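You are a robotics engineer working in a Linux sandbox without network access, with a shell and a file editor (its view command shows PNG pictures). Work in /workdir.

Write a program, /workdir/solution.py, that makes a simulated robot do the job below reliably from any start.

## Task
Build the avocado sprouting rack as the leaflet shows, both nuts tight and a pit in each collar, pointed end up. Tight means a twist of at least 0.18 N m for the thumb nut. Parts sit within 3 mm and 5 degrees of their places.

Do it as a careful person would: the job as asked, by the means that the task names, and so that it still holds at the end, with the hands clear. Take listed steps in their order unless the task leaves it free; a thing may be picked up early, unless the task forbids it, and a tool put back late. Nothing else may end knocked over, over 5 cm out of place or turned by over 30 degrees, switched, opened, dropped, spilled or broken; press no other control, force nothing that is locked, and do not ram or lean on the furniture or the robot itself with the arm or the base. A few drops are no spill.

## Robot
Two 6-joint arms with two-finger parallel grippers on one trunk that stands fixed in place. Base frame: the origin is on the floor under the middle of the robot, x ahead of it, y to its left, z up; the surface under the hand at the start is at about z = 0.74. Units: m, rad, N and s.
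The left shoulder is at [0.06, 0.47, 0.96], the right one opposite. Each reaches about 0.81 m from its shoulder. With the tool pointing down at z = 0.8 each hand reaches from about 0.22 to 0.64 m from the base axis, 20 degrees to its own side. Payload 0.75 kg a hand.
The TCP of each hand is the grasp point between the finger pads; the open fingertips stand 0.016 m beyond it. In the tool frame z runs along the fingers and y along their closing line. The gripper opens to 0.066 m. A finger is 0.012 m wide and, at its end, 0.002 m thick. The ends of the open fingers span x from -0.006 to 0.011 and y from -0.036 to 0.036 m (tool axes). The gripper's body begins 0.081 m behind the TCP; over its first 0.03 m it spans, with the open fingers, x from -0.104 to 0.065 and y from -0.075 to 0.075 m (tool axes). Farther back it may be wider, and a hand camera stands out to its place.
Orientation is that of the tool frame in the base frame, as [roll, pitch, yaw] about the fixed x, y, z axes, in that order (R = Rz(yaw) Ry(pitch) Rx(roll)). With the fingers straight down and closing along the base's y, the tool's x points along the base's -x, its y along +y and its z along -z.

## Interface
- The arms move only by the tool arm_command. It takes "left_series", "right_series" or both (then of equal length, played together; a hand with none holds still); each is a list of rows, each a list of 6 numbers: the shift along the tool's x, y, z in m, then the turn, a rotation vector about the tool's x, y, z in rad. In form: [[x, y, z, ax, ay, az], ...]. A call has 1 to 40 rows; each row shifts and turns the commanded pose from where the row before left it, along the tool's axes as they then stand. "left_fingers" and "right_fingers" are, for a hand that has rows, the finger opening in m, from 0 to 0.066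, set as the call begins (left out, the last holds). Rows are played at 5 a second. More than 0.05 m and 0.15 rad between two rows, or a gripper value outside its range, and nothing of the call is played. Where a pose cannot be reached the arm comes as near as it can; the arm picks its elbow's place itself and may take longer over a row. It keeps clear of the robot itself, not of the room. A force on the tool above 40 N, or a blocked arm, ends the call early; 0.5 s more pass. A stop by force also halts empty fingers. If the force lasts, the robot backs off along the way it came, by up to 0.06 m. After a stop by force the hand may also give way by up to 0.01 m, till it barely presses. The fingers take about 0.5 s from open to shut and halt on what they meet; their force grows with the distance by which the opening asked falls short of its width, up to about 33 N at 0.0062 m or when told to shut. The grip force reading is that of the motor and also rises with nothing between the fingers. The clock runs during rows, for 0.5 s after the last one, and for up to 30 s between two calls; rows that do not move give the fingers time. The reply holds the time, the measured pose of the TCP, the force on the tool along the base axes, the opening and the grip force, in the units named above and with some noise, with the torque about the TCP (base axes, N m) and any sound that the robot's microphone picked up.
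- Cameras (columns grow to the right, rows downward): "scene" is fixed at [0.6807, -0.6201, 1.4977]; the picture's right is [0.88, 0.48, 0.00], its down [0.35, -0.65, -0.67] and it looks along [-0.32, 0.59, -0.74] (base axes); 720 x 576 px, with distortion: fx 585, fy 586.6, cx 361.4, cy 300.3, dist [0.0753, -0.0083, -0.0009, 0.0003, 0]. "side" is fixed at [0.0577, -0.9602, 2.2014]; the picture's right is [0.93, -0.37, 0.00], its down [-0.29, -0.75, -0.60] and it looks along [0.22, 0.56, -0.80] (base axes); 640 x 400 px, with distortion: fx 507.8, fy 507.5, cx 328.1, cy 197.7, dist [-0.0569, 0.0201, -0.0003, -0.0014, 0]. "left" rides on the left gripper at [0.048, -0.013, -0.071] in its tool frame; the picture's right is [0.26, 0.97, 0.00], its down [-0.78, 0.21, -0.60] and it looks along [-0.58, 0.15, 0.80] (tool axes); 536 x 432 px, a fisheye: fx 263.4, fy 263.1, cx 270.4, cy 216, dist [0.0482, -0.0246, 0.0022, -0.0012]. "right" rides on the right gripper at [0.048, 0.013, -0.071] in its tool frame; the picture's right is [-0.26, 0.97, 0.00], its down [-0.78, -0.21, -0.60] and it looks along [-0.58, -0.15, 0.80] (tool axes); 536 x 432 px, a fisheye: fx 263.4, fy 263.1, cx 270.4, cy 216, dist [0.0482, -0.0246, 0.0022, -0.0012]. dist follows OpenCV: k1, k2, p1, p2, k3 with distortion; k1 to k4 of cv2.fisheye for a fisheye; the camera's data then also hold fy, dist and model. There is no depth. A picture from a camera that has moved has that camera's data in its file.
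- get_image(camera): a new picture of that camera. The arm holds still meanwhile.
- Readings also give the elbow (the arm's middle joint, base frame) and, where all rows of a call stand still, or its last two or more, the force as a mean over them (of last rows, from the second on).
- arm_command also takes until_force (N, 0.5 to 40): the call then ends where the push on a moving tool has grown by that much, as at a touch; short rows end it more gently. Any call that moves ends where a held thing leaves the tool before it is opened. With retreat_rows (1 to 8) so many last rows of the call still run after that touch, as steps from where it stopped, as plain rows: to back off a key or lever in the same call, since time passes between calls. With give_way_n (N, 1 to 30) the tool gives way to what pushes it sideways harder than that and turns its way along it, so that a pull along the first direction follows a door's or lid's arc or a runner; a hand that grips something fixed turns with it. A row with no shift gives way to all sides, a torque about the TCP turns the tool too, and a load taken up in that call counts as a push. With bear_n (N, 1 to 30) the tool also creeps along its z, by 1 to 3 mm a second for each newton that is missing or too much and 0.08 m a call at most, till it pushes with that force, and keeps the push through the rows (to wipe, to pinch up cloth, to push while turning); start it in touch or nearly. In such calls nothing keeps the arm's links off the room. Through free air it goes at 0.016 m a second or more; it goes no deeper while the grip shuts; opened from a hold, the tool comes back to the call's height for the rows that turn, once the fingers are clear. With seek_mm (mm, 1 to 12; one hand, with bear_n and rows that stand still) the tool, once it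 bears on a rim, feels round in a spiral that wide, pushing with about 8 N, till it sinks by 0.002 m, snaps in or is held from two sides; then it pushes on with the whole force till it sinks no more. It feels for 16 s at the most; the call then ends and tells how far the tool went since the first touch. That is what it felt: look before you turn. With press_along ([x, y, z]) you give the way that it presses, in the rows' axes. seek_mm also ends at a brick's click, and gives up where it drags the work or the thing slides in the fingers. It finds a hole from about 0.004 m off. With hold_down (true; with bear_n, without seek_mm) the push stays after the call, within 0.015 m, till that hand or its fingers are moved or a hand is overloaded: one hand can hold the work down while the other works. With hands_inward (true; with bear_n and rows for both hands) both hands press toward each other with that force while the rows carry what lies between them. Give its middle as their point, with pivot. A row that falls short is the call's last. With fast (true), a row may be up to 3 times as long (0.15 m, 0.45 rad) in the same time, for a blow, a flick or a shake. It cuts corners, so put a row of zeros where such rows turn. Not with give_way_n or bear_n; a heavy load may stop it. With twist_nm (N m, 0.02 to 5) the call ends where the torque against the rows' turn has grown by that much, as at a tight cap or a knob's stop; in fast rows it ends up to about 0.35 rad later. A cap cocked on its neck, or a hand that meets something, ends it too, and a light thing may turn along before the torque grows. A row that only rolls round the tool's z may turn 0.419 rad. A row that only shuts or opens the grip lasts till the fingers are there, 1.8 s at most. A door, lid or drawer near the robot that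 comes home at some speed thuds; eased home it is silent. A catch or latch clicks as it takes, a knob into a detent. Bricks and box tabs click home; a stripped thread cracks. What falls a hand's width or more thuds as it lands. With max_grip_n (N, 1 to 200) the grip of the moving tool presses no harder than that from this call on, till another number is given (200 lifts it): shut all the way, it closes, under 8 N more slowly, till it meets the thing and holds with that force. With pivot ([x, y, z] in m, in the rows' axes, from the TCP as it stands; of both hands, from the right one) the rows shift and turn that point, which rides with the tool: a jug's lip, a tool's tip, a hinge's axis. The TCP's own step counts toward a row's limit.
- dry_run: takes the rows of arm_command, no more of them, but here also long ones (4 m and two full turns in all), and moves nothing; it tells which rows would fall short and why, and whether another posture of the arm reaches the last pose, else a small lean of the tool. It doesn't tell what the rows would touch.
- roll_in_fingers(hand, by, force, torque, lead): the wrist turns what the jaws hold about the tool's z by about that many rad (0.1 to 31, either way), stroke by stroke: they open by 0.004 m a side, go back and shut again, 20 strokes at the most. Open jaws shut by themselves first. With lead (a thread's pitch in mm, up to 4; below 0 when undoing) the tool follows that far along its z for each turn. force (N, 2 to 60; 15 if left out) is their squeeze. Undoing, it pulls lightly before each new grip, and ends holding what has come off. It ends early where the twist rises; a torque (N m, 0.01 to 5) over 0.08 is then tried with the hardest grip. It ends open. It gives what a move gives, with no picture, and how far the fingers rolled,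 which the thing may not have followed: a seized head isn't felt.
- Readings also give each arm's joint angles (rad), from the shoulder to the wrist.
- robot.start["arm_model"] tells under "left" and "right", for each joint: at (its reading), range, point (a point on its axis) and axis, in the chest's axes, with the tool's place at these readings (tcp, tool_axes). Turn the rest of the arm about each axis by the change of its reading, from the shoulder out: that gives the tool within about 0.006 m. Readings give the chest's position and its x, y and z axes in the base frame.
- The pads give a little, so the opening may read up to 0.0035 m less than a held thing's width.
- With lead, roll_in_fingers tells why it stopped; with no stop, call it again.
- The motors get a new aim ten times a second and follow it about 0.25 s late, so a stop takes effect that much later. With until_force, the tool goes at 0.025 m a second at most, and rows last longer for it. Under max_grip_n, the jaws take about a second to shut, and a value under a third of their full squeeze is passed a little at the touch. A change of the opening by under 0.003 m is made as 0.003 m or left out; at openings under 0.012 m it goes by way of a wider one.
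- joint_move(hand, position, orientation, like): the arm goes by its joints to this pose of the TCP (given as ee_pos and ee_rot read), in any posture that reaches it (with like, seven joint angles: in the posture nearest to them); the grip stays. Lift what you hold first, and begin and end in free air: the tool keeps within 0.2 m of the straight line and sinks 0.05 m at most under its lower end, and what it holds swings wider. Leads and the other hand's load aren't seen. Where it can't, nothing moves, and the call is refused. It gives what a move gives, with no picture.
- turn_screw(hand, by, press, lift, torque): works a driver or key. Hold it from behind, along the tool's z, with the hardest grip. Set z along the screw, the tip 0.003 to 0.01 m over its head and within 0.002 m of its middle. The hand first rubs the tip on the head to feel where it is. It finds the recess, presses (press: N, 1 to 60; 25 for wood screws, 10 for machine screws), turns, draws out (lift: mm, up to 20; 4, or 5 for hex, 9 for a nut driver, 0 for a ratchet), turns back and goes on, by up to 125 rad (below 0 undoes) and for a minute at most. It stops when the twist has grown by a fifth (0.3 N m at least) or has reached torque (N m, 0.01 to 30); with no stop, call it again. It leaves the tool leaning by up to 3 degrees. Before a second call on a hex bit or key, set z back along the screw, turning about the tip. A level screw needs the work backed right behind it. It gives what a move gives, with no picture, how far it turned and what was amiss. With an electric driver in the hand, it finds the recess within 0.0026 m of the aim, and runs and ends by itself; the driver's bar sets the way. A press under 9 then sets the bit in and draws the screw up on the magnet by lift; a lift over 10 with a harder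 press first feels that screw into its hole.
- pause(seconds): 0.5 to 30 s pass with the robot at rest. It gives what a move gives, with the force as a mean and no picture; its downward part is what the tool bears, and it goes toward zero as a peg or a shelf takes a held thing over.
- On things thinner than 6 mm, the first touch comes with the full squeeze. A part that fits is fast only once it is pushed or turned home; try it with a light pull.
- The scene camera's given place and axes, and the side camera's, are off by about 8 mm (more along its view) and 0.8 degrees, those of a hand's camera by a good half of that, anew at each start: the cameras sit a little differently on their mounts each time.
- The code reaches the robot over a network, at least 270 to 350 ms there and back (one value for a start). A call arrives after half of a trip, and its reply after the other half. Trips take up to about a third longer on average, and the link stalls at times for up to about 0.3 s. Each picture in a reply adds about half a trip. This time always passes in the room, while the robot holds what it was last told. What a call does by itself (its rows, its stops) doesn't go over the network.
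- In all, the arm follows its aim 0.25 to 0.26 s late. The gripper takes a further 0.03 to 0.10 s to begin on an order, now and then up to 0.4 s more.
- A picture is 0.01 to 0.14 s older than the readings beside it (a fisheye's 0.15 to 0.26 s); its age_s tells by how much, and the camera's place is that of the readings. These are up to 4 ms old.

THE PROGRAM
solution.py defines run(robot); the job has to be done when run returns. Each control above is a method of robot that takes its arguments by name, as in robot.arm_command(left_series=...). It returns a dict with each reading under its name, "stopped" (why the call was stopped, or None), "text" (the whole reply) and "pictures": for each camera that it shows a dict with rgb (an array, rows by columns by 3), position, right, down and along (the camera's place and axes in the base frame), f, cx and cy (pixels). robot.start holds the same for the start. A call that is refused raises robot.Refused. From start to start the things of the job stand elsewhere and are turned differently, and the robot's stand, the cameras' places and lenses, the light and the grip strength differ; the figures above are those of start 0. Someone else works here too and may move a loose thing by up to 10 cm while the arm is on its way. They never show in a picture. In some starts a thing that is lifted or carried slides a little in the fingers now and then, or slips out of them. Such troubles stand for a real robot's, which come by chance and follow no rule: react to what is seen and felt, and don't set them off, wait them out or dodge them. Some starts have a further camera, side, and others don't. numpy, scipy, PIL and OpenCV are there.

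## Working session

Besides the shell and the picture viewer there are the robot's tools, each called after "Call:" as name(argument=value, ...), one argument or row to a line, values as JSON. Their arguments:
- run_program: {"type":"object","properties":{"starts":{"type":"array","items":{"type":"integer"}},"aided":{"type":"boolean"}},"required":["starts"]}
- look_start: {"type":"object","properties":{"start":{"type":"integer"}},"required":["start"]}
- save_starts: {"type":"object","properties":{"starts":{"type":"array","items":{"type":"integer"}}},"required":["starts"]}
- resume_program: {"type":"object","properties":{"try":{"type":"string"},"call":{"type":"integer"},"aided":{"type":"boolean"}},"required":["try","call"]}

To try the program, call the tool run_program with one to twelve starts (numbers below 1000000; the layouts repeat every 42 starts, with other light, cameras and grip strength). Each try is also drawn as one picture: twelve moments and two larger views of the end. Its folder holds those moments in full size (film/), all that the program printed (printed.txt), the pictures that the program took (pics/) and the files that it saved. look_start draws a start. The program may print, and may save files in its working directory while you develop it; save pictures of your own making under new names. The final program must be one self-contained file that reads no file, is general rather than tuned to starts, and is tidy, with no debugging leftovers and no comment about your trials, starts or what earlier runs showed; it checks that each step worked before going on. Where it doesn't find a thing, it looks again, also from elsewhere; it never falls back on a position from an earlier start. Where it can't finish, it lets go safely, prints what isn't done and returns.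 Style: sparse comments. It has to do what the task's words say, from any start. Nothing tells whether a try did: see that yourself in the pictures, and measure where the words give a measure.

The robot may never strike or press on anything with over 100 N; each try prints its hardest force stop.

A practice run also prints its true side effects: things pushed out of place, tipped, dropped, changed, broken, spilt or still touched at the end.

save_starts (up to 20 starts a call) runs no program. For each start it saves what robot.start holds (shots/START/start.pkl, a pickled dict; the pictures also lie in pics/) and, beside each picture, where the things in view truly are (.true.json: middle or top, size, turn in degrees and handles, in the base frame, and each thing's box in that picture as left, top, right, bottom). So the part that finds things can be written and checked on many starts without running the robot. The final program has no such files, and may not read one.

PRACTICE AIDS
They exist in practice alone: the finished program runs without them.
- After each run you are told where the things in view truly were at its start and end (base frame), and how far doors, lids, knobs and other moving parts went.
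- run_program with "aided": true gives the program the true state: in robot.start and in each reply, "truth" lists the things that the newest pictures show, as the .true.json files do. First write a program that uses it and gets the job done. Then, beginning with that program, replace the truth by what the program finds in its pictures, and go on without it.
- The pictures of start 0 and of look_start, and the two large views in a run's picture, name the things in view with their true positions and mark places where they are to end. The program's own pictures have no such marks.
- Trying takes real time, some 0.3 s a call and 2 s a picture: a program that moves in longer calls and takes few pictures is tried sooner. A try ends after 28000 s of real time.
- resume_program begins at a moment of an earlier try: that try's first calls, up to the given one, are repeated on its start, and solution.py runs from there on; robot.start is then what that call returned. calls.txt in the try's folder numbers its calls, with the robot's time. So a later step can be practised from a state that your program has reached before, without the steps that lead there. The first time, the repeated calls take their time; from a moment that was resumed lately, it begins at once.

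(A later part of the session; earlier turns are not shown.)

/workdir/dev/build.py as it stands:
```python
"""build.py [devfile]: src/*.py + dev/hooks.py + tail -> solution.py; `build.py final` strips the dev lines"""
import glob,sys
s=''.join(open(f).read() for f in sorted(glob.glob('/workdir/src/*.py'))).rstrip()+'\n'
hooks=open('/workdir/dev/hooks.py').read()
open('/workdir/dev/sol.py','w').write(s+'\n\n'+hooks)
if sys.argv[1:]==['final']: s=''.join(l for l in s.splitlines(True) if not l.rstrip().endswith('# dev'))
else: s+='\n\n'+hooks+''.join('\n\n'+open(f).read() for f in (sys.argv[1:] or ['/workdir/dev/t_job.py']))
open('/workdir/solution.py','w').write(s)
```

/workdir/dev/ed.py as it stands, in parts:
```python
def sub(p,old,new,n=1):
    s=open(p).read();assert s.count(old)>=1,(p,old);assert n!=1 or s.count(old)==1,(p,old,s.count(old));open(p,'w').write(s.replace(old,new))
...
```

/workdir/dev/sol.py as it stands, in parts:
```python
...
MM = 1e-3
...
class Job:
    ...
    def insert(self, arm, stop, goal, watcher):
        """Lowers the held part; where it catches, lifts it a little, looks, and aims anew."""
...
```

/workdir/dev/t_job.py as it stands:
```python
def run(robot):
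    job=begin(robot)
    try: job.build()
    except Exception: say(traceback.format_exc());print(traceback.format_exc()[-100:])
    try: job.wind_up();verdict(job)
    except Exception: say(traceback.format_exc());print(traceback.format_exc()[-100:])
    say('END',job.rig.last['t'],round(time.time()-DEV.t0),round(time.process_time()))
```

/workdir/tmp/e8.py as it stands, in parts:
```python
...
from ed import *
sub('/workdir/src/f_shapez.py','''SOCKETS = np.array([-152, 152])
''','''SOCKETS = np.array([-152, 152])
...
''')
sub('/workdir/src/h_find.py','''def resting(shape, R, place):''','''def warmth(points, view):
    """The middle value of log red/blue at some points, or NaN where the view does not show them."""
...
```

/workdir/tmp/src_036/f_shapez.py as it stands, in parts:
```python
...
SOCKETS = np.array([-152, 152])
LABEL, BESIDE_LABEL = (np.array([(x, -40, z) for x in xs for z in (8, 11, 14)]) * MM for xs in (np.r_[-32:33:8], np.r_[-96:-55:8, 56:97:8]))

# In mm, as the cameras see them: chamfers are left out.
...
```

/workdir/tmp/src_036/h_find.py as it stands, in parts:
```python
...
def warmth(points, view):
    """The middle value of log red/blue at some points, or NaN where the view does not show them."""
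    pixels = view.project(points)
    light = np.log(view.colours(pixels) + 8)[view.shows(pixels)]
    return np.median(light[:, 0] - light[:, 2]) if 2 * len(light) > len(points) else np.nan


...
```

```bash
cd /workdir; cat > tmp/e11.py <<'E'
import sys;sys.path.insert(0,'/workdir/dev')
from ed import *
sub('/workdir/src/f_shapez.py','''LABEL, BESIDE_LABEL = (np.array([(x, -40, z) for x in xs for z in (8, 11, 14)]) * MM for xs in (np.r_[-32:33:8], np.r_[-96:-55:8, 56:97:8]))
''','''NEAR_SIDE = np.array([(x, -40, z) for x in range(-152, 153, 8) for z in (8, 11, 14)]) * MM
LABEL, BESIDE_LABEL = NEAR_SIDE[abs(NEAR_SIDE[:, 0]) < 36 * MM], NEAR_SIDE[abs(NEAR_SIDE[:, 0]) > 44 * MM]
''')
sub('/workdir/src/h_find.py','if 2 * len(light) > len(points) else np.nan','if len(light) >= 9 else np.nan')
E
python3 tmp/e11.py; python3 dev/build.py
for s in 57 72 60 106 111; do f=runs/036_start$s/out.txt; for n in $(grep -n TROUBLE $f | grep -v label | cut -d: -f1); do echo "=== $s line $n"; sed -n "$((n-9)),$((n+40))p" $f | grep -v "settled\|route\|align" | awk 'BEGIN{a=0} /TROUBLE/{a++} a==0||/TROUBLE|lost|found|^pick|review/' | head -14 | cut -c1-150; done; done
```

```text
=== 57 line 67
    shut 0.0189 32.4
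  deliver post by left to [543.  57. 747.] cost 1.6 seat
      fit#102 base 0.06/489/0.28 [-0.0 -0.0 -0.0] [-0.0 -0.0 -0.0] | post 0.65/236/0.64 [-0.3 0.0 0.4] [-0.5 -0.7 -0.2]
TROUBLE the base is not where it should be
   lost base [550. -95. 740.] 0.06 489 0.28
   found base [467. -73. 739.] 0 0.71 0.93 [0.88, 0.56, 0.53, 0.25]
=== 57 line 780
pick pit by left cost 7.6 tilt 45 heading 45 lean 0
      fit#891 pit 0.77/96/0.90 [-1.4 0.3 0.9] [0.1 0.0 0.1]
    shut 0.034 33.0
  deliver pit by left to [ 471. -105.  867.] cost 4.7 seat
   [#896 arm_command] stopped in row 7 (left hand): the held thing left the tool; the commanded pose is now the measured one ['stopped in row 7 (left 
TROUBLE the left arm stopped in row 7 (left hand): the held thing left the tool; the commanded pose is now the measured one
   lost pit [426. 273. 740.] 0.77 96 0.9
   found pit [419. 293. 765.] 95 0.85 0.86 [1.01, 1.0, 1.0, 0.99, 0.96, 0.88]
pick pit by left cost 7.5 tilt 45 heading 16 lean 0
pick pit by left cost 3.9 tilt 20 heading -14 lean 0
=== 57 line 856
  inspected pit off [-0.1  0.3 -0.1] lean 1.7 [0.3 1.7] holds true tilt 1 z 0.889 off [0. 0.] its tilt 0
--- checkpoint 965 t=2142.8 real=2741
pick pit by left cost 13.4 tilt 72 heading -58 lean 95
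      fit#967 pit 0.81/88/0.92 [-1.1 1.4 0.2] [-0.1 -0.2 -0.5]
    shut 0.0344 33.2
   [#976 arm_command] stopped in row 7 (left hand): the held thing left the tool; the commanded pose is now the measured one ['stopped in row 7 (left 
TROUBLE the left arm stopped in row 7 (left hand): the held thing left the tool; the commanded pose is now the measured one
   lost pit [418. 294. 785.] 0.81 88 0.92
   found pit [457. 153. 763.] 98 0.8 0.86 [0.88, 0.76, 0.6, 0.59, 0.51, 0.47]
pick pit by left cost 14.6 tilt 72 heading 27 lean 98
pick pit by right cost 7.1 tilt 50 heading -166 lean 90
TROUBLE the right arm falls short of a pose
=== 57 line 885
    sunk to -2: [1.7 0.8 4.3] 8.1 [0.2, -0.4, 10.0]
      fit#1008 pit 0.61/76/0.87 [-3.3 2.9 -0.6] [0.1 -0.1 14.2]
  placed pit off [ 0.6 -4.7  2. ] lean 14.2 [ 0.1 14.1] holds true tilt 98 z 0.757
--- checkpoint 1008 t=2285.7 real=2871
pick pit by right cost 7.1 tilt 50 heading -166 lean 90
   [#1012 arm_command] None ["right hand out of reach, approached as far as the arm can: row 1 (row 1: the arm would meet the robot's body; short by 0
TROUBLE the right arm falls short of a pose
  review pit off [-0.5 -0.6  0.3] lean 5.4 [0.9 5.4] holds true tilt 1 z 0.889 off [0. 0.] its tilt 0
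  review pit off [-0.3 -0.1  0.2] lean 3.1 [3.  0.5] holds true tilt 1 z 0.889 off [0. 1.] its tilt 0
  review pit off [-0.2 -0.8  0.4] lean 3.9 [0.3 3.9] holds true tilt 1 z 0.889 off [0. 0.] its tilt 0
  review nut off [0.5 0.5 0.3] lean 1.6 [ 0.5 -1.5] holds 
pick pit by right cost 7.1 tilt 45 heading 17 lean 90
=== 57 line 960
      fit#1057 blue 0.62/153/0.82 [-0.0 0.2 0.1] [0.1 -0.2 0.0] | pit 0.65/85/0.85 [0.4 -0.1 0.1] [-2.0 -1.6 0.1]
  review pit off [-0.2 -0.2  0.3] lean 4.1 [-1.2  3.9] holds true tilt 1 z 0.889 off [0. 0.] its tilt 0
      fit#1057 red 0.66/242/0.83 [-1.1 1.2 -0.3] [-0.5 0.1 0.7] | pit 0.47/106/0.78 [-0.2 0.8 -0.2] [1.9 -5.2 134.6]
      fit#1057 red 0.67/240/0.83 [-0.0 0.1 0.0] [-0.0 -0.0 -0.1] | pit 0.55/108/0.82 [1.9 -0.7 -0.5] [36.4 -11.2 130.1]
      fit#1057 red 0.66/241/0.82 [0.0 0.0 0.0] [-0.0 -0.0 0.1] | pit 0.48/104/0.81 [1.3 -0.3 -0.9] [32.2 -12.3 131.1]
  inspected pit off [ 2.6  2.8 -1.5] lean 30.4 [19.7 21.3] ASKEW true tilt 31 z 0.888 off [ 3. -2.] its tilt 0
TROUBLE the pit is not where it should be
   lost pit [ 467. -168.  867.] 0.55 108 0.82
  review red off [ 0.6 -2.1  0.7] lean 2.0 [-0.4  1.9] holds true tilt 0 z 0.868 off [0. 1.] its tilt 0
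  review pit off [0.2 0.1 0.1] lean 2.2 [-2.   0.9] holds true tilt 1 z 0.889 off [0. 0.] its tilt 0
  review pit off [-0.5 -0.2 -0. ] lean 1.6 [ 0.2 -1.6] holds true tilt 1 z 0.889 off [0. 1.] its tilt 0
  review nut off [0.4 0.2 0.2] lean 1.0 [-0.5  0.9] holds 
   found pit [ 465. -166.  870.] 31 0.73 0.84 [0.91, 0.91, 0.91, 0.9, 0.89, 0.71]
pick pit by right cost 3.8 tilt 15 heading -43 lean 31
=== 72 line 431
      fit#487 vase 0.66/202/0.78 [0.1 0.7 -0.0] [0.1 -0.0 -0.6]
    shut 0.0429 13.7
  deliver vase by right to [395.  46. 757.] cost 0.5 seat
   [#496 arm_command] stopped in row 4 (right hand): the held thing left the tool; the commanded pose is now the measured one ['stopped in row 4 (righ
TROUBLE the right arm stopped in row 4 (right hand): the held thing left the tool; the commanded pose is now the measured one
   lost vase [ 559. -245.  740.] 0.66 202 0.78
   found vase [ 560. -243.  744.] 0 0.72 0.79 [0.89, 0.89, 0.88, 0.88, 0.55, 0.4]
pick vase by right cost 1.1 tilt 25 heading -0 lean 0
=== 60 line 169
    sunk to -2: [1.1 2.1 1. ] 9.0 [-0.7, 0.4, 9.0]
      fit#199 nut 0.68/95/0.69 [0.7 0.5 0.7] [-0.2 -0.1 0.0]
  placed nut off [-2.6  1.6  0.7] lean 0.2 [-0.2 -0.1] holds 
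--- checkpoint 199 t=475.9 real=586
pick nut by left cost 0.1 tilt 0 heading -90 lean 0
      fit#202 nut 0.08/92/0.01 [-0.3 1.1 0.1] [-0.0 -0.0 0.2]
      fit#202 nut 0.12/94/0.01 [8.4 -9.0 -0.1] [-0.1 -0.1 0.9]
TROUBLE the nut is not where it should be
   lost nut [269.  -2. 741.] 0.12 94 0.01
  review rail off [ 0.4 -0.1 -0.1] lean 0.3 [ 0.  -0.3] holds true tilt 0 z 0.828
   found nut [323.  28. 740.] 1 0.89 0.58 [1.03, 0.75, 0.67, 0.58, 0.56, 0.54]
pick nut by left cost 0.7 tilt 10 heading 2 lean 1
=== 106 line 734
      fit#779 white 0.61/239/0.87 [-1.5 -1.6 -0.3] [0.0 -0.3 0.1] | pit 0.69/109/0.84 [0.7 -0.3 -1.2] [1.4 -0.6 14.2]
  inspected pit off [0.1 0.1 0. ] lean 1.9 [ 1.9 -0.1] holds true tilt 1 z 0.889 off [0. 0.] its tilt 0
--- checkpoint 779 t=1768.8 real=2313
pick pit by left cost 6.0 tilt 10 heading -30 lean 0
      fit#782 pit 0.11/84/0.00 [-0.8 0.1 0.2] [0.0 0.1 -0.2]
      fit#782 pit 0.11/85/0.00 [-0.7 -0.0 0.1] [-0.0 0.0 -0.8]
TROUBLE the pit is not where it should be
   lost pit [489. 228. 747.] 0.11 85 0.0
   found pit [403. 228. 747.] 1 0.89 0.88 [1.01, 1.01, 0.72, 0.7, 0.69, 0.69]
pick pit by left cost 6.0 tilt 10 heading -60 lean 1
pick pit by right cost 1.8 tilt 0 heading 66 lean 0
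=== 111 line 923
      fit#903 red 0.67/241/0.84 [0.9 0.3 -0.2] [-0.0 0.2 0.5] | pit 0.78/114/0.71 [-0.8 0.9 -1.7] [-0.3 0.7 -30.6]
  inspected pit off [0.  0.3 0.1] lean 0.7 [-0.5  0.5] holds true tilt 1 z 0.889 off [0. 0.] its tilt 0
--- checkpoint 903 t=2084.2 real=2823
pick pit by left cost 6.2 tilt 10 heading -16 lean 0
      fit#905 pit 0.02/80/0.00 [0.6 1.5 -0.1] [-0.0 -0.0 0.1]
      fit#905 pit 0.13/80/0.00 [13.6 -5.1 -0.5] [0.0 -0.2 0.8]
TROUBLE the pit is not where it should be
   lost pit [601. 295. 738.] 0.13 80 0.0
   found pit [552. 219. 738.] 1 0.84 0.66 [0.97, 0.92, 0.67, 0.66, 0.65, 0.57]
pick pit by left cost 6.1 tilt 10 heading -44 lean 1
pick pit by right cost 1.8 tilt 0 heading 48 lean 0
```

```bash
cd /workdir; python3 dev/build.py final; python3 dev/lint.py; python3 -m py_compile solution.py && echo compiled; grep -n "say(\|DEV\|truth\|open(\|pickle\|# dev\|print(" solution.py; grep -n "^#\|  # " solution.py | cut -c1-170; sed -n 1,75p solution.py
```

```text
never read []
undefined set()
unused in outline {'others', 'view'}
2074 lines; longest 142 over 130: 14
compiled
189:    """Joint offsets, bending under weight and the camera's seat: what separates reading and truth."""
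1972:    def first_open(self):
1993:        seat, holder = self.first_open(), next((arm for arm in self.arms.values() if arm.held), None)
2048:                print(f"Trouble: {trouble}.")
2066:        print(f"Not done: {'; '.join(left)}." if left else "The rack is built.")
47:# ---------------------------------------------------------------- geometry
126:# ---------------------------------------------------------------- kinematics
230:# ---------------------------------------------------------------- motion
392:# ---------------------------------------------------------------- pictures
394:# Sections of a finger in the tool frame: z, x from, x to, and y from, y to beyond half the opening.
503:# ---------------------------------------------------------------- self-calibration
652:# ---------------------------------------------------------------- shapes
778:# In mm, as the cameras see them: chamfers are left out.
796:BALL = UP * 17.5 * MM  # the middle of a pit's round end
799:# ---------------------------------------------------------------- fitting shapes to pictures
928:# ---------------------------------------------------------------- finding things
930:# Each material's range of tones (log red/green, log blue/green, log green, all against the table's), and its blur.
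1094:# ---------------------------------------------------------------- the scene
1100:# In mm and degrees: how deep a part goes in, how true it is aimed, its play, and how far off it may be found to sit.
1382:# ---------------------------------------------------------------- planning
1609:# ---------------------------------------------------------------- the job
1611:# Tool poses (x, y towards the own side, z, heading, tilt) from which each hand surveys the table.
1655:    # ------------------------------------------------------------ looking
1776:    # ------------------------------------------------------------ taking and setting down
1864:        # A part that meets a rim slides away from the shoulder, so it is aimed a little short.
1965:    # ------------------------------------------------------------ the whole job
"""Builds the avocado sprouting rack: posts, rail, nuts, vases, collars, pits."""
import collections
import contextlib
import copy
import functools
import itertools

import cv2
import numpy as np
from scipy.linalg import block_diag
from scipy.spatial import KDTree
from scipy.spatial.transform import Rotation

MM = 1e-3
DEG = np.pi / 180
TABLE = 0.74
UP = np.array([0.0, 0.0, 1.0])
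SIDE = {"right": 1, "left": -1}
OTHER = {"right": "left", "left": "right"}
OPEN = 0.066


class Failed(Exception):
    """A step that did not work."""


class NoWay(Failed):
    """A pose that an arm cannot get to."""


class Twisted(Failed):
    """A turn that ended at the twist asked for."""


class Slipped(Failed):
    """A move that ended as the fingers lost what they held."""


class Missing(Failed):
    """A part that the pictures or the fingers don't find where it is thought to be."""

    def __init__(self, thing):
        super().__init__(f"the {name(thing.kind)} is not where it should be")
        self.thing = thing


# ---------------------------------------------------------------- geometry

def norm(v):
    return np.linalg.norm(v, axis=-1)


def unit(v):
    return v / (norm(v)[..., None] + 1e-12)


def turn(v):
    return cv2.Rodrigues(np.asarray(v, float))[0]


def turn_of(R):
    return Rotation.from_matrix(R).as_rotvec()


def rot_y(a):
    c, s = np.cos(a), np.sin(a)
    return np.array([[c, 0, s], [0, 1, 0], [-s, 0, c]])


def rot_z(a):
    c, s = np.cos(a), np.sin(a)
    return np.array([[c, -s, 0], [s, c, 0], [0, 0, 1]])


def wrap(a):
```

Call:
run_program(
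  starts=[146,153,105,102,99,115],
  aided=false,
)

```text
start 146: the program ran to its end; ended at 1969 s after 875 calls; force stops 0; side effects: none; picture: runs/037_start146/film.png
truly, at the start (base frame, m): slate rack base middle [0.463, 0.013, 0.751], turned 100.0 degrees; walnut rail middle [0.592, 0.015, 0.746], turned -92.0 degrees; rack post middle [0.44, -0.243, 0.797], turned -88.0 degrees; rack post middle [0.443, -0.323, 0.797], turned -88.0 degrees; glass vase middle [0.52, -0.237, 0.799], turned 2.0 degrees; yellow pit collar middle [0.55, 0.284, 0.754], turned 3.0 degrees; avocado pit middle [0.392, 0.36, 0.766], turned 3.0 degrees; glass vase middle [0.523, -0.322, 0.799], turned 2.0 degrees; blue pit collar middle [0.386, 0.275, 0.754], turned 3.0 degrees; avocado pit middle [0.467, 0.365, 0.766], turned 3.0 degrees; glass vase middle [0.605, -0.234, 0.799], turned 2.0 degrees; white pit collar middle [0.631, 0.305, 0.754], turned -146.0 degrees; avocado pit middle [0.541, 0.369, 0.766], turned 3.0 degrees; glass vase middle [0.608, -0.319, 0.799], turned 2.0 degrees; red pit collar middle [0.468, 0.28, 0.754], turned 3.0 degrees; avocado pit middle [0.616, 0.373, 0.766], turned 3.0 degrees
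truly, at the end (base frame, m): slate rack base middle [0.463, 0.013, 0.751], turned 100.0 degrees; walnut rail middle [0.463, 0.014, 0.828], turned -80.0 degrees; rack post middle [0.435, 0.163, 0.795], turned 9.0 degrees; rack post middle [0.49, -0.136, 0.795], turned -82.0 degrees; glass vase middle [0.445, 0.111, 0.811], turned 70.0 degrees; yellow pit collar middle [0.48, -0.085, 0.868], turned -61.0 degrees; avocado pit middle [0.469, -0.02, 0.889], turned -93.0 degrees; glass vase middle [0.469, -0.02, 0.811], turned 40.0 degrees; blue pit collar middle [0.469, -0.02, 0.868], turned 42.0 degrees; avocado pit middle [0.457, 0.046, 0.889], turned -23.0 degrees; glass vase middle [0.457, 0.046, 0.811], turned 50.0 degrees; white pit collar middle [0.457, 0.046, 0.868], turned -179.0 degrees; avocado pit middle [0.445, 0.111, 0.889], turned -30.0 degrees; glass vase middle [0.48, -0.085, 0.811], turned 39.0 degrees; red pit collar middle [0.445, 0.112, 0.868], turned -30.0 degrees; avocado pit middle [0.48, -0.085, 0.889], turned -93.0 degrees
The rack is built.

start 153: the program ran to its end; ended at 2111 s after 932 calls; force stops 0; side effects: none; picture: runs/037_start153/film.png
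truly, at the start (base frame, m): slate rack base middle [0.437, -0.064, 0.751], turned 77.0 degrees; walnut rail middle [0.607, -0.062, 0.746], turned -73.0 degrees; rack post middle [0.44, -0.333, 0.797], turned -92.0 degrees; rack post middle [0.438, -0.413, 0.797], turned -92.0 degrees; glass vase middle [0.521, -0.333, 0.799], turned -2.0 degrees; yellow pit collar middle [0.523, 0.201, 0.754], turned -4.0 degrees; avocado pit middle [0.375, 0.295, 0.766], turned -4.0 degrees; glass vase middle [0.518, -0.418, 0.799], turned -2.0 degrees; blue pit collar middle [0.359, 0.211, 0.754], turned -4.0 degrees; avocado pit middle [0.45, 0.29, 0.766], turned -4.0 degrees; glass vase middle [0.606, -0.335, 0.799], turned -2.0 degrees; white pit collar middle [0.605, 0.195, 0.754], turned -4.0 degrees; avocado pit middle [0.525, 0.286, 0.766], turned -4.0 degrees; glass vase middle [0.603, -0.42, 0.799], turned -2.0 degrees; red pit collar middle [0.441, 0.206, 0.754], turned -4.0 degrees; avocado pit middle [0.6, 0.281, 0.766], turned -4.0 degrees
truly, at the end (base frame, m): slate rack base middle [0.437, -0.064, 0.751], turned 77.0 degrees; walnut rail middle [0.437, -0.064, 0.828], turned -103.0 degrees; rack post middle [0.471, 0.084, 0.795], turned 75.0 degrees; rack post middle [0.404, -0.212, 0.795], turned -15.0 degrees; glass vase middle [0.46, 0.032, 0.811], turned 61.0 degrees; yellow pit collar middle [0.416, -0.162, 0.868], turned -167.0 degrees; avocado pit middle [0.46, 0.033, 0.889], turned 37.0 degrees; glass vase middle [0.43, -0.097, 0.811], turned 34.0 degrees; blue pit collar middle [0.431, -0.097, 0.868], turned 62.0 degrees; avocado pit middle [0.446, -0.032, 0.889], turned 12.0 degrees; glass vase middle [0.445, -0.032, 0.811], turned 36.0 degrees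; white pit collar middle [0.445, -0.033, 0.868], turned -44.0 degrees; avocado pit middle [0.431, -0.097, 0.889], turned -143.0 degrees; glass vase middle [0.416, -0.161, 0.811], turned 26.0 degrees; red pit collar middle [0.46, 0.033, 0.868], turned -13.0 degrees; avocado pit middle [0.416, -0.162, 0.889], turned -48.0 degrees
The rack is built.

start 105: the program ran to its end; ended at 2050 s after 906 calls; force stops 0; side effects: none; picture: runs/037_start105/film.png
truly, at the start (base frame, m): slate rack base middle [0.387, -0.125, 0.751], turned -94.0 degrees; walnut rail middle [0.555, -0.131, 0.746], turned -92.0 degrees; rack post middle [0.368, -0.382, 0.797], turned -89.0 degrees; rack post middle [0.369, -0.462, 0.797], turned -89.0 degrees; glass vase middle [0.448, -0.379, 0.799], turned 1.0 degrees; yellow pit collar middle [0.494, 0.146, 0.754], turned -1.0 degrees; avocado pit middle [0.342, 0.233, 0.766], turned -1.0 degrees; glass vase middle [0.449, -0.464, 0.799], turned 1.0 degrees; blue pit collar middle [0.33, 0.148, 0.754], turned -1.0 degrees; avocado pit middle [0.417, 0.232, 0.766], turned -1.0 degrees; glass vase middle [0.533, -0.378, 0.799], turned 1.0 degrees; white pit collar middle [0.576, 0.144, 0.754], turned -1.0 degrees; avocado pit middle [0.492, 0.231, 0.766], turned -1.0 degrees; glass vase middle [0.534, -0.463, 0.799], turned 1.0 degrees; red pit collar middle [0.412, 0.147, 0.754], turned -1.0 degrees; avocado pit middle [0.567, 0.23, 0.766], turned -1.0 degrees
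truly, at the end (base frame, m): slate rack base middle [0.387, -0.125, 0.751], turned -94.0 degrees; walnut rail middle [0.387, -0.125, 0.828], turned -94.0 degrees; rack post middle [0.398, 0.026, 0.795], turned -6.0 degrees; rack post middle [0.376, -0.276, 0.795], turned -96.0 degrees; glass vase middle [0.395, -0.026, 0.811], turned 37.0 degrees; yellow pit collar middle [0.395, -0.026, 0.868], turned -8.0 degrees; avocado pit middle [0.386, -0.157, 0.889], turned -51.0 degrees; glass vase middle [0.385, -0.157, 0.811], turned 37.0 degrees; blue pit collar middle [0.388, -0.092, 0.868], turned -71.0 degrees; avocado pit middle [0.387, -0.091, 0.889], turned -125.0 degrees; glass vase middle [0.389, -0.092, 0.811], turned 36.0 degrees; white pit collar middle [0.385, -0.156, 0.868], turned -68.0 degrees; avocado pit middle [0.395, -0.026, 0.889], turned -50.0 degrees; glass vase middle [0.381, -0.223, 0.811], turned 53.0 degrees; red pit collar middle [0.382, -0.223, 0.868], turned -63.0 degrees; avocado pit middle [0.382, -0.223, 0.889], turned -64.0 degrees
The rack is built.

start 102: the program ran to its end; ended at 1970 s after 875 calls; force stops 0; side effects: none; picture: runs/037_start102/film.png
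truly, at the start (base frame, m): slate rack base middle [0.386, 0.029, 0.751], turned -90.0 degrees; walnut rail middle [0.551, 0.022, 0.746], turned -90.0 degrees; rack post middle [0.393, -0.238, 0.797], turned -86.0 degrees; rack post middle [0.399, -0.318, 0.797], turned -86.0 degrees; glass vase middle [0.472, -0.229, 0.799], turned 4.0 degrees; yellow pit collar middle [0.501, 0.278, 0.754], turned 0.0 degrees; avocado pit middle [0.347, 0.361, 0.766], turned 0.0 degrees; glass vase middle [0.479, -0.314, 0.799], turned 4.0 degrees; blue pit collar middle [0.337, 0.276, 0.754], turned 0.0 degrees; avocado pit middle [0.422, 0.362, 0.766], turned 0.0 degrees; glass vase middle [0.557, -0.223, 0.799], turned 4.0 degrees; white pit collar middle [0.583, 0.278, 0.754], turned 0.0 degrees; avocado pit middle [0.497, 0.363, 0.766], turned 0.0 degrees; glass vase middle [0.563, -0.308, 0.799], turned 4.0 degrees; red pit collar middle [0.419, 0.277, 0.754], turned 0.0 degrees; avocado pit middle [0.572, 0.363, 0.766], turned 0.0 degrees
truly, at the end (base frame, m): slate rack base middle [0.386, 0.029, 0.751], turned -90.0 degrees; walnut rail middle [0.385, 0.029, 0.828], turned -90.0 degrees; rack post middle [0.385, 0.181, 0.795], turned 88.0 degrees; rack post middle [0.386, -0.123, 0.795], turned -2.0 degrees; glass vase middle [0.384, 0.128, 0.811], turned 77.0 degrees; yellow pit collar middle [0.384, 0.128, 0.868], turned -32.0 degrees; avocado pit middle [0.384, 0.062, 0.889], turned -30.0 degrees; glass vase middle [0.385, -0.005, 0.811], turned 40.0 degrees; blue pit collar middle [0.384, 0.063, 0.868], turned -15.0 degrees; avocado pit middle [0.385, -0.005, 0.889], turned 1.0 degrees; glass vase middle [0.385, 0.062, 0.811], turned 36.0 degrees; white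 pit collar middle [0.385, -0.005, 0.868], turned -44.0 degrees; avocado pit middle [0.384, 0.128, 0.889], turned -33.0 degrees; glass vase middle [0.386, -0.07, 0.811], turned 44.0 degrees; red pit collar middle [0.386, -0.071, 0.868], turned 37.0 degrees; avocado pit middle [0.385, -0.071, 0.889], turned -89.0 degrees
Trouble: the nut is not where it should be.
The rack is built.

start 99: the program ran to its end; ended at 2424 s after 1109 calls; force stops 0; side effects: none; picture: runs/037_start99/film.png
truly, at the start (base frame, m): slate rack base middle [0.552, -0.088, 0.751], turned -86.0 degrees; walnut rail middle [0.649, -0.09, 0.746], turned -90.0 degrees; rack post middle [0.495, -0.345, 0.797], turned -91.0 degrees; rack post middle [0.494, -0.425, 0.797], turned -91.0 degrees; glass vase middle [0.575, -0.343, 0.799], turned -1.0 degrees; yellow pit collar middle [0.575, 0.194, 0.754], turned 0.0 degrees; avocado pit middle [0.421, 0.28, 0.766], turned 0.0 degrees; glass vase middle [0.574, -0.428, 0.799], turned -1.0 degrees; blue pit collar middle [0.411, 0.195, 0.754], turned 0.0 degrees; avocado pit middle [0.496, 0.279, 0.766], turned 0.0 degrees; glass vase middle [0.66, -0.345, 0.799], turned -1.0 degrees; white pit collar middle [0.657, 0.194, 0.754], turned 0.0 degrees; avocado pit middle [0.571, 0.279, 0.766], turned 0.0 degrees; glass vase middle [0.659, -0.43, 0.799], turned -1.0 degrees; red pit collar middle [0.493, 0.194, 0.754], turned 0.0 degrees; avocado pit middle [0.646, 0.279, 0.766], turned 0.0 degrees
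truly, at the end (base frame, m): slate rack base middle [0.552, -0.089, 0.751], turned -86.0 degrees; walnut rail middle [0.552, -0.089, 0.828], turned -86.0 degrees; rack post middle [0.542, 0.063, 0.795], turned 93.0 degrees; rack post middle [0.562, -0.24, 0.795], turned -89.0 degrees; glass vase middle [0.546, 0.011, 0.811], turned 74.0 degrees; yellow pit collar middle [0.546, 0.01, 0.868], turned -40.0 degrees; avocado pit middle [0.546, 0.01, 0.889], turned -73.0 degrees; glass vase middle [0.555, -0.121, 0.811], turned 46.0 degrees; blue pit collar middle [0.551, -0.055, 0.868], turned -28.0 degrees; avocado pit middle [0.555, -0.12, 0.889], turned -59.0 degrees; glass vase middle [0.55, -0.056, 0.811], turned 31.0 degrees; white pit collar middle [0.555, -0.12, 0.868], turned 5.0 degrees; avocado pit middle [0.551, -0.055, 0.889], turned 31.0 degrees; glass vase middle [0.558, -0.188, 0.811], turned 38.0 degrees; red pit collar middle [0.558, -0.187, 0.868], turned -29.0 degrees; avocado pit middle [0.558, -0.187, 0.889], turned -80.0 degrees
Trouble: the rail is not where it should be.
Trouble: the left arm stopped in row 7 (left hand): the held thing left the tool; the commanded pose is now the measured one.
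Trouble: the left arm stopped in row 7 (left hand): the held thing left the tool; the commanded pose is now the measured one.
The rack is built.

start 115: the program ran to its end; ended at 2272 s after 1039 calls; force stops 0; side effects: none; picture: runs/037_start115/film.png
truly, at the start (base frame, m): slate rack base middle [0.463, -0.077, 0.751], turned -110.0 degrees; walnut rail middle [0.619, -0.073, 0.746], turned -92.0 degrees; rack post middle [0.426, -0.349, 0.797], turned -85.0 degrees; rack post middle [0.433, -0.428, 0.797], turned -85.0 degrees; glass vase middle [0.505, -0.339, 0.799], turned 5.0 degrees; yellow pit collar middle [0.557, 0.18, 0.754], turned -4.0 degrees; avocado pit middle [0.41, 0.276, 0.766], turned -4.0 degrees; glass vase middle [0.513, -0.424, 0.799], turned 5.0 degrees; blue pit collar middle [0.394, 0.192, 0.754], turned -4.0 degrees; avocado pit middle [0.485, 0.271, 0.766], turned -4.0 degrees; glass vase middle [0.59, -0.331, 0.799], turned 5.0 degrees; white pit collar middle [0.64, 0.164, 0.754], turned -178.0 degrees; avocado pit middle [0.56, 0.265, 0.766], turned -4.0 degrees; glass vase middle [0.597, -0.416, 0.799], turned 5.0 degrees; red pit collar middle [0.475, 0.186, 0.754], turned -4.0 degrees; avocado pit middle [0.635, 0.26, 0.766], turned -4.0 degrees
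truly, at the end (base frame, m): slate rack base middle [0.462, -0.077, 0.751], turned -110.0 degrees; walnut rail middle [0.462, -0.077, 0.828], turned -110.0 degrees; rack post middle [0.514, 0.066, 0.795], turned -22.0 degrees; rack post middle [0.41, -0.22, 0.795], turned -22.0 degrees; glass vase middle [0.497, 0.016, 0.811], turned 87.0 degrees; yellow pit collar middle [0.497, 0.016, 0.868], turned -38.0 degrees; avocado pit middle [0.452, -0.108, 0.889], turned -72.0 degrees; glass vase middle [0.451, -0.108, 0.811], turned 77.0 degrees; blue pit collar middle [0.474, -0.045, 0.868], turned -94.0 degrees; avocado pit middle [0.474, -0.044, 0.889], turned -72.0 degrees; glass vase middle [0.474, -0.045, 0.811], turned 29.0 degrees; white pit collar middle [0.452, -0.108, 0.868], turned 99.0 degrees; avocado pit middle [0.497, 0.016, 0.889], turned -56.0 degrees; glass vase middle [0.428, -0.171, 0.811], turned 36.0 degrees; red pit collar middle [0.427, -0.171, 0.868], turned -30.0 degrees; avocado pit middle [0.427, -0.171, 0.889], turned -70.0 degrees
The rack is built.
```

```bash
cd /workdir; cmp solution.py runs/037_start146/solution.py && echo same; rm -rf tmp/src_037; cp -r src tmp/src_037; cp solution.py tmp/final_037.py; ls runs/037_start153 runs/037_start153/film; cat runs/037_start153/printed.txt
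```

```text
same
runs/037_start153:
calls.txt
film
film.png
pics
printed.txt
solution.py

runs/037_start153/film:
00_0s.png
01_67s.png
02_105s.png
03_205s.png
04_335s.png
05_526s.png
06_725s.png
07_995s.png
08_1238s.png
09_1525s.png
10_1783s.png
11_2111s.png
The rack is built.
```

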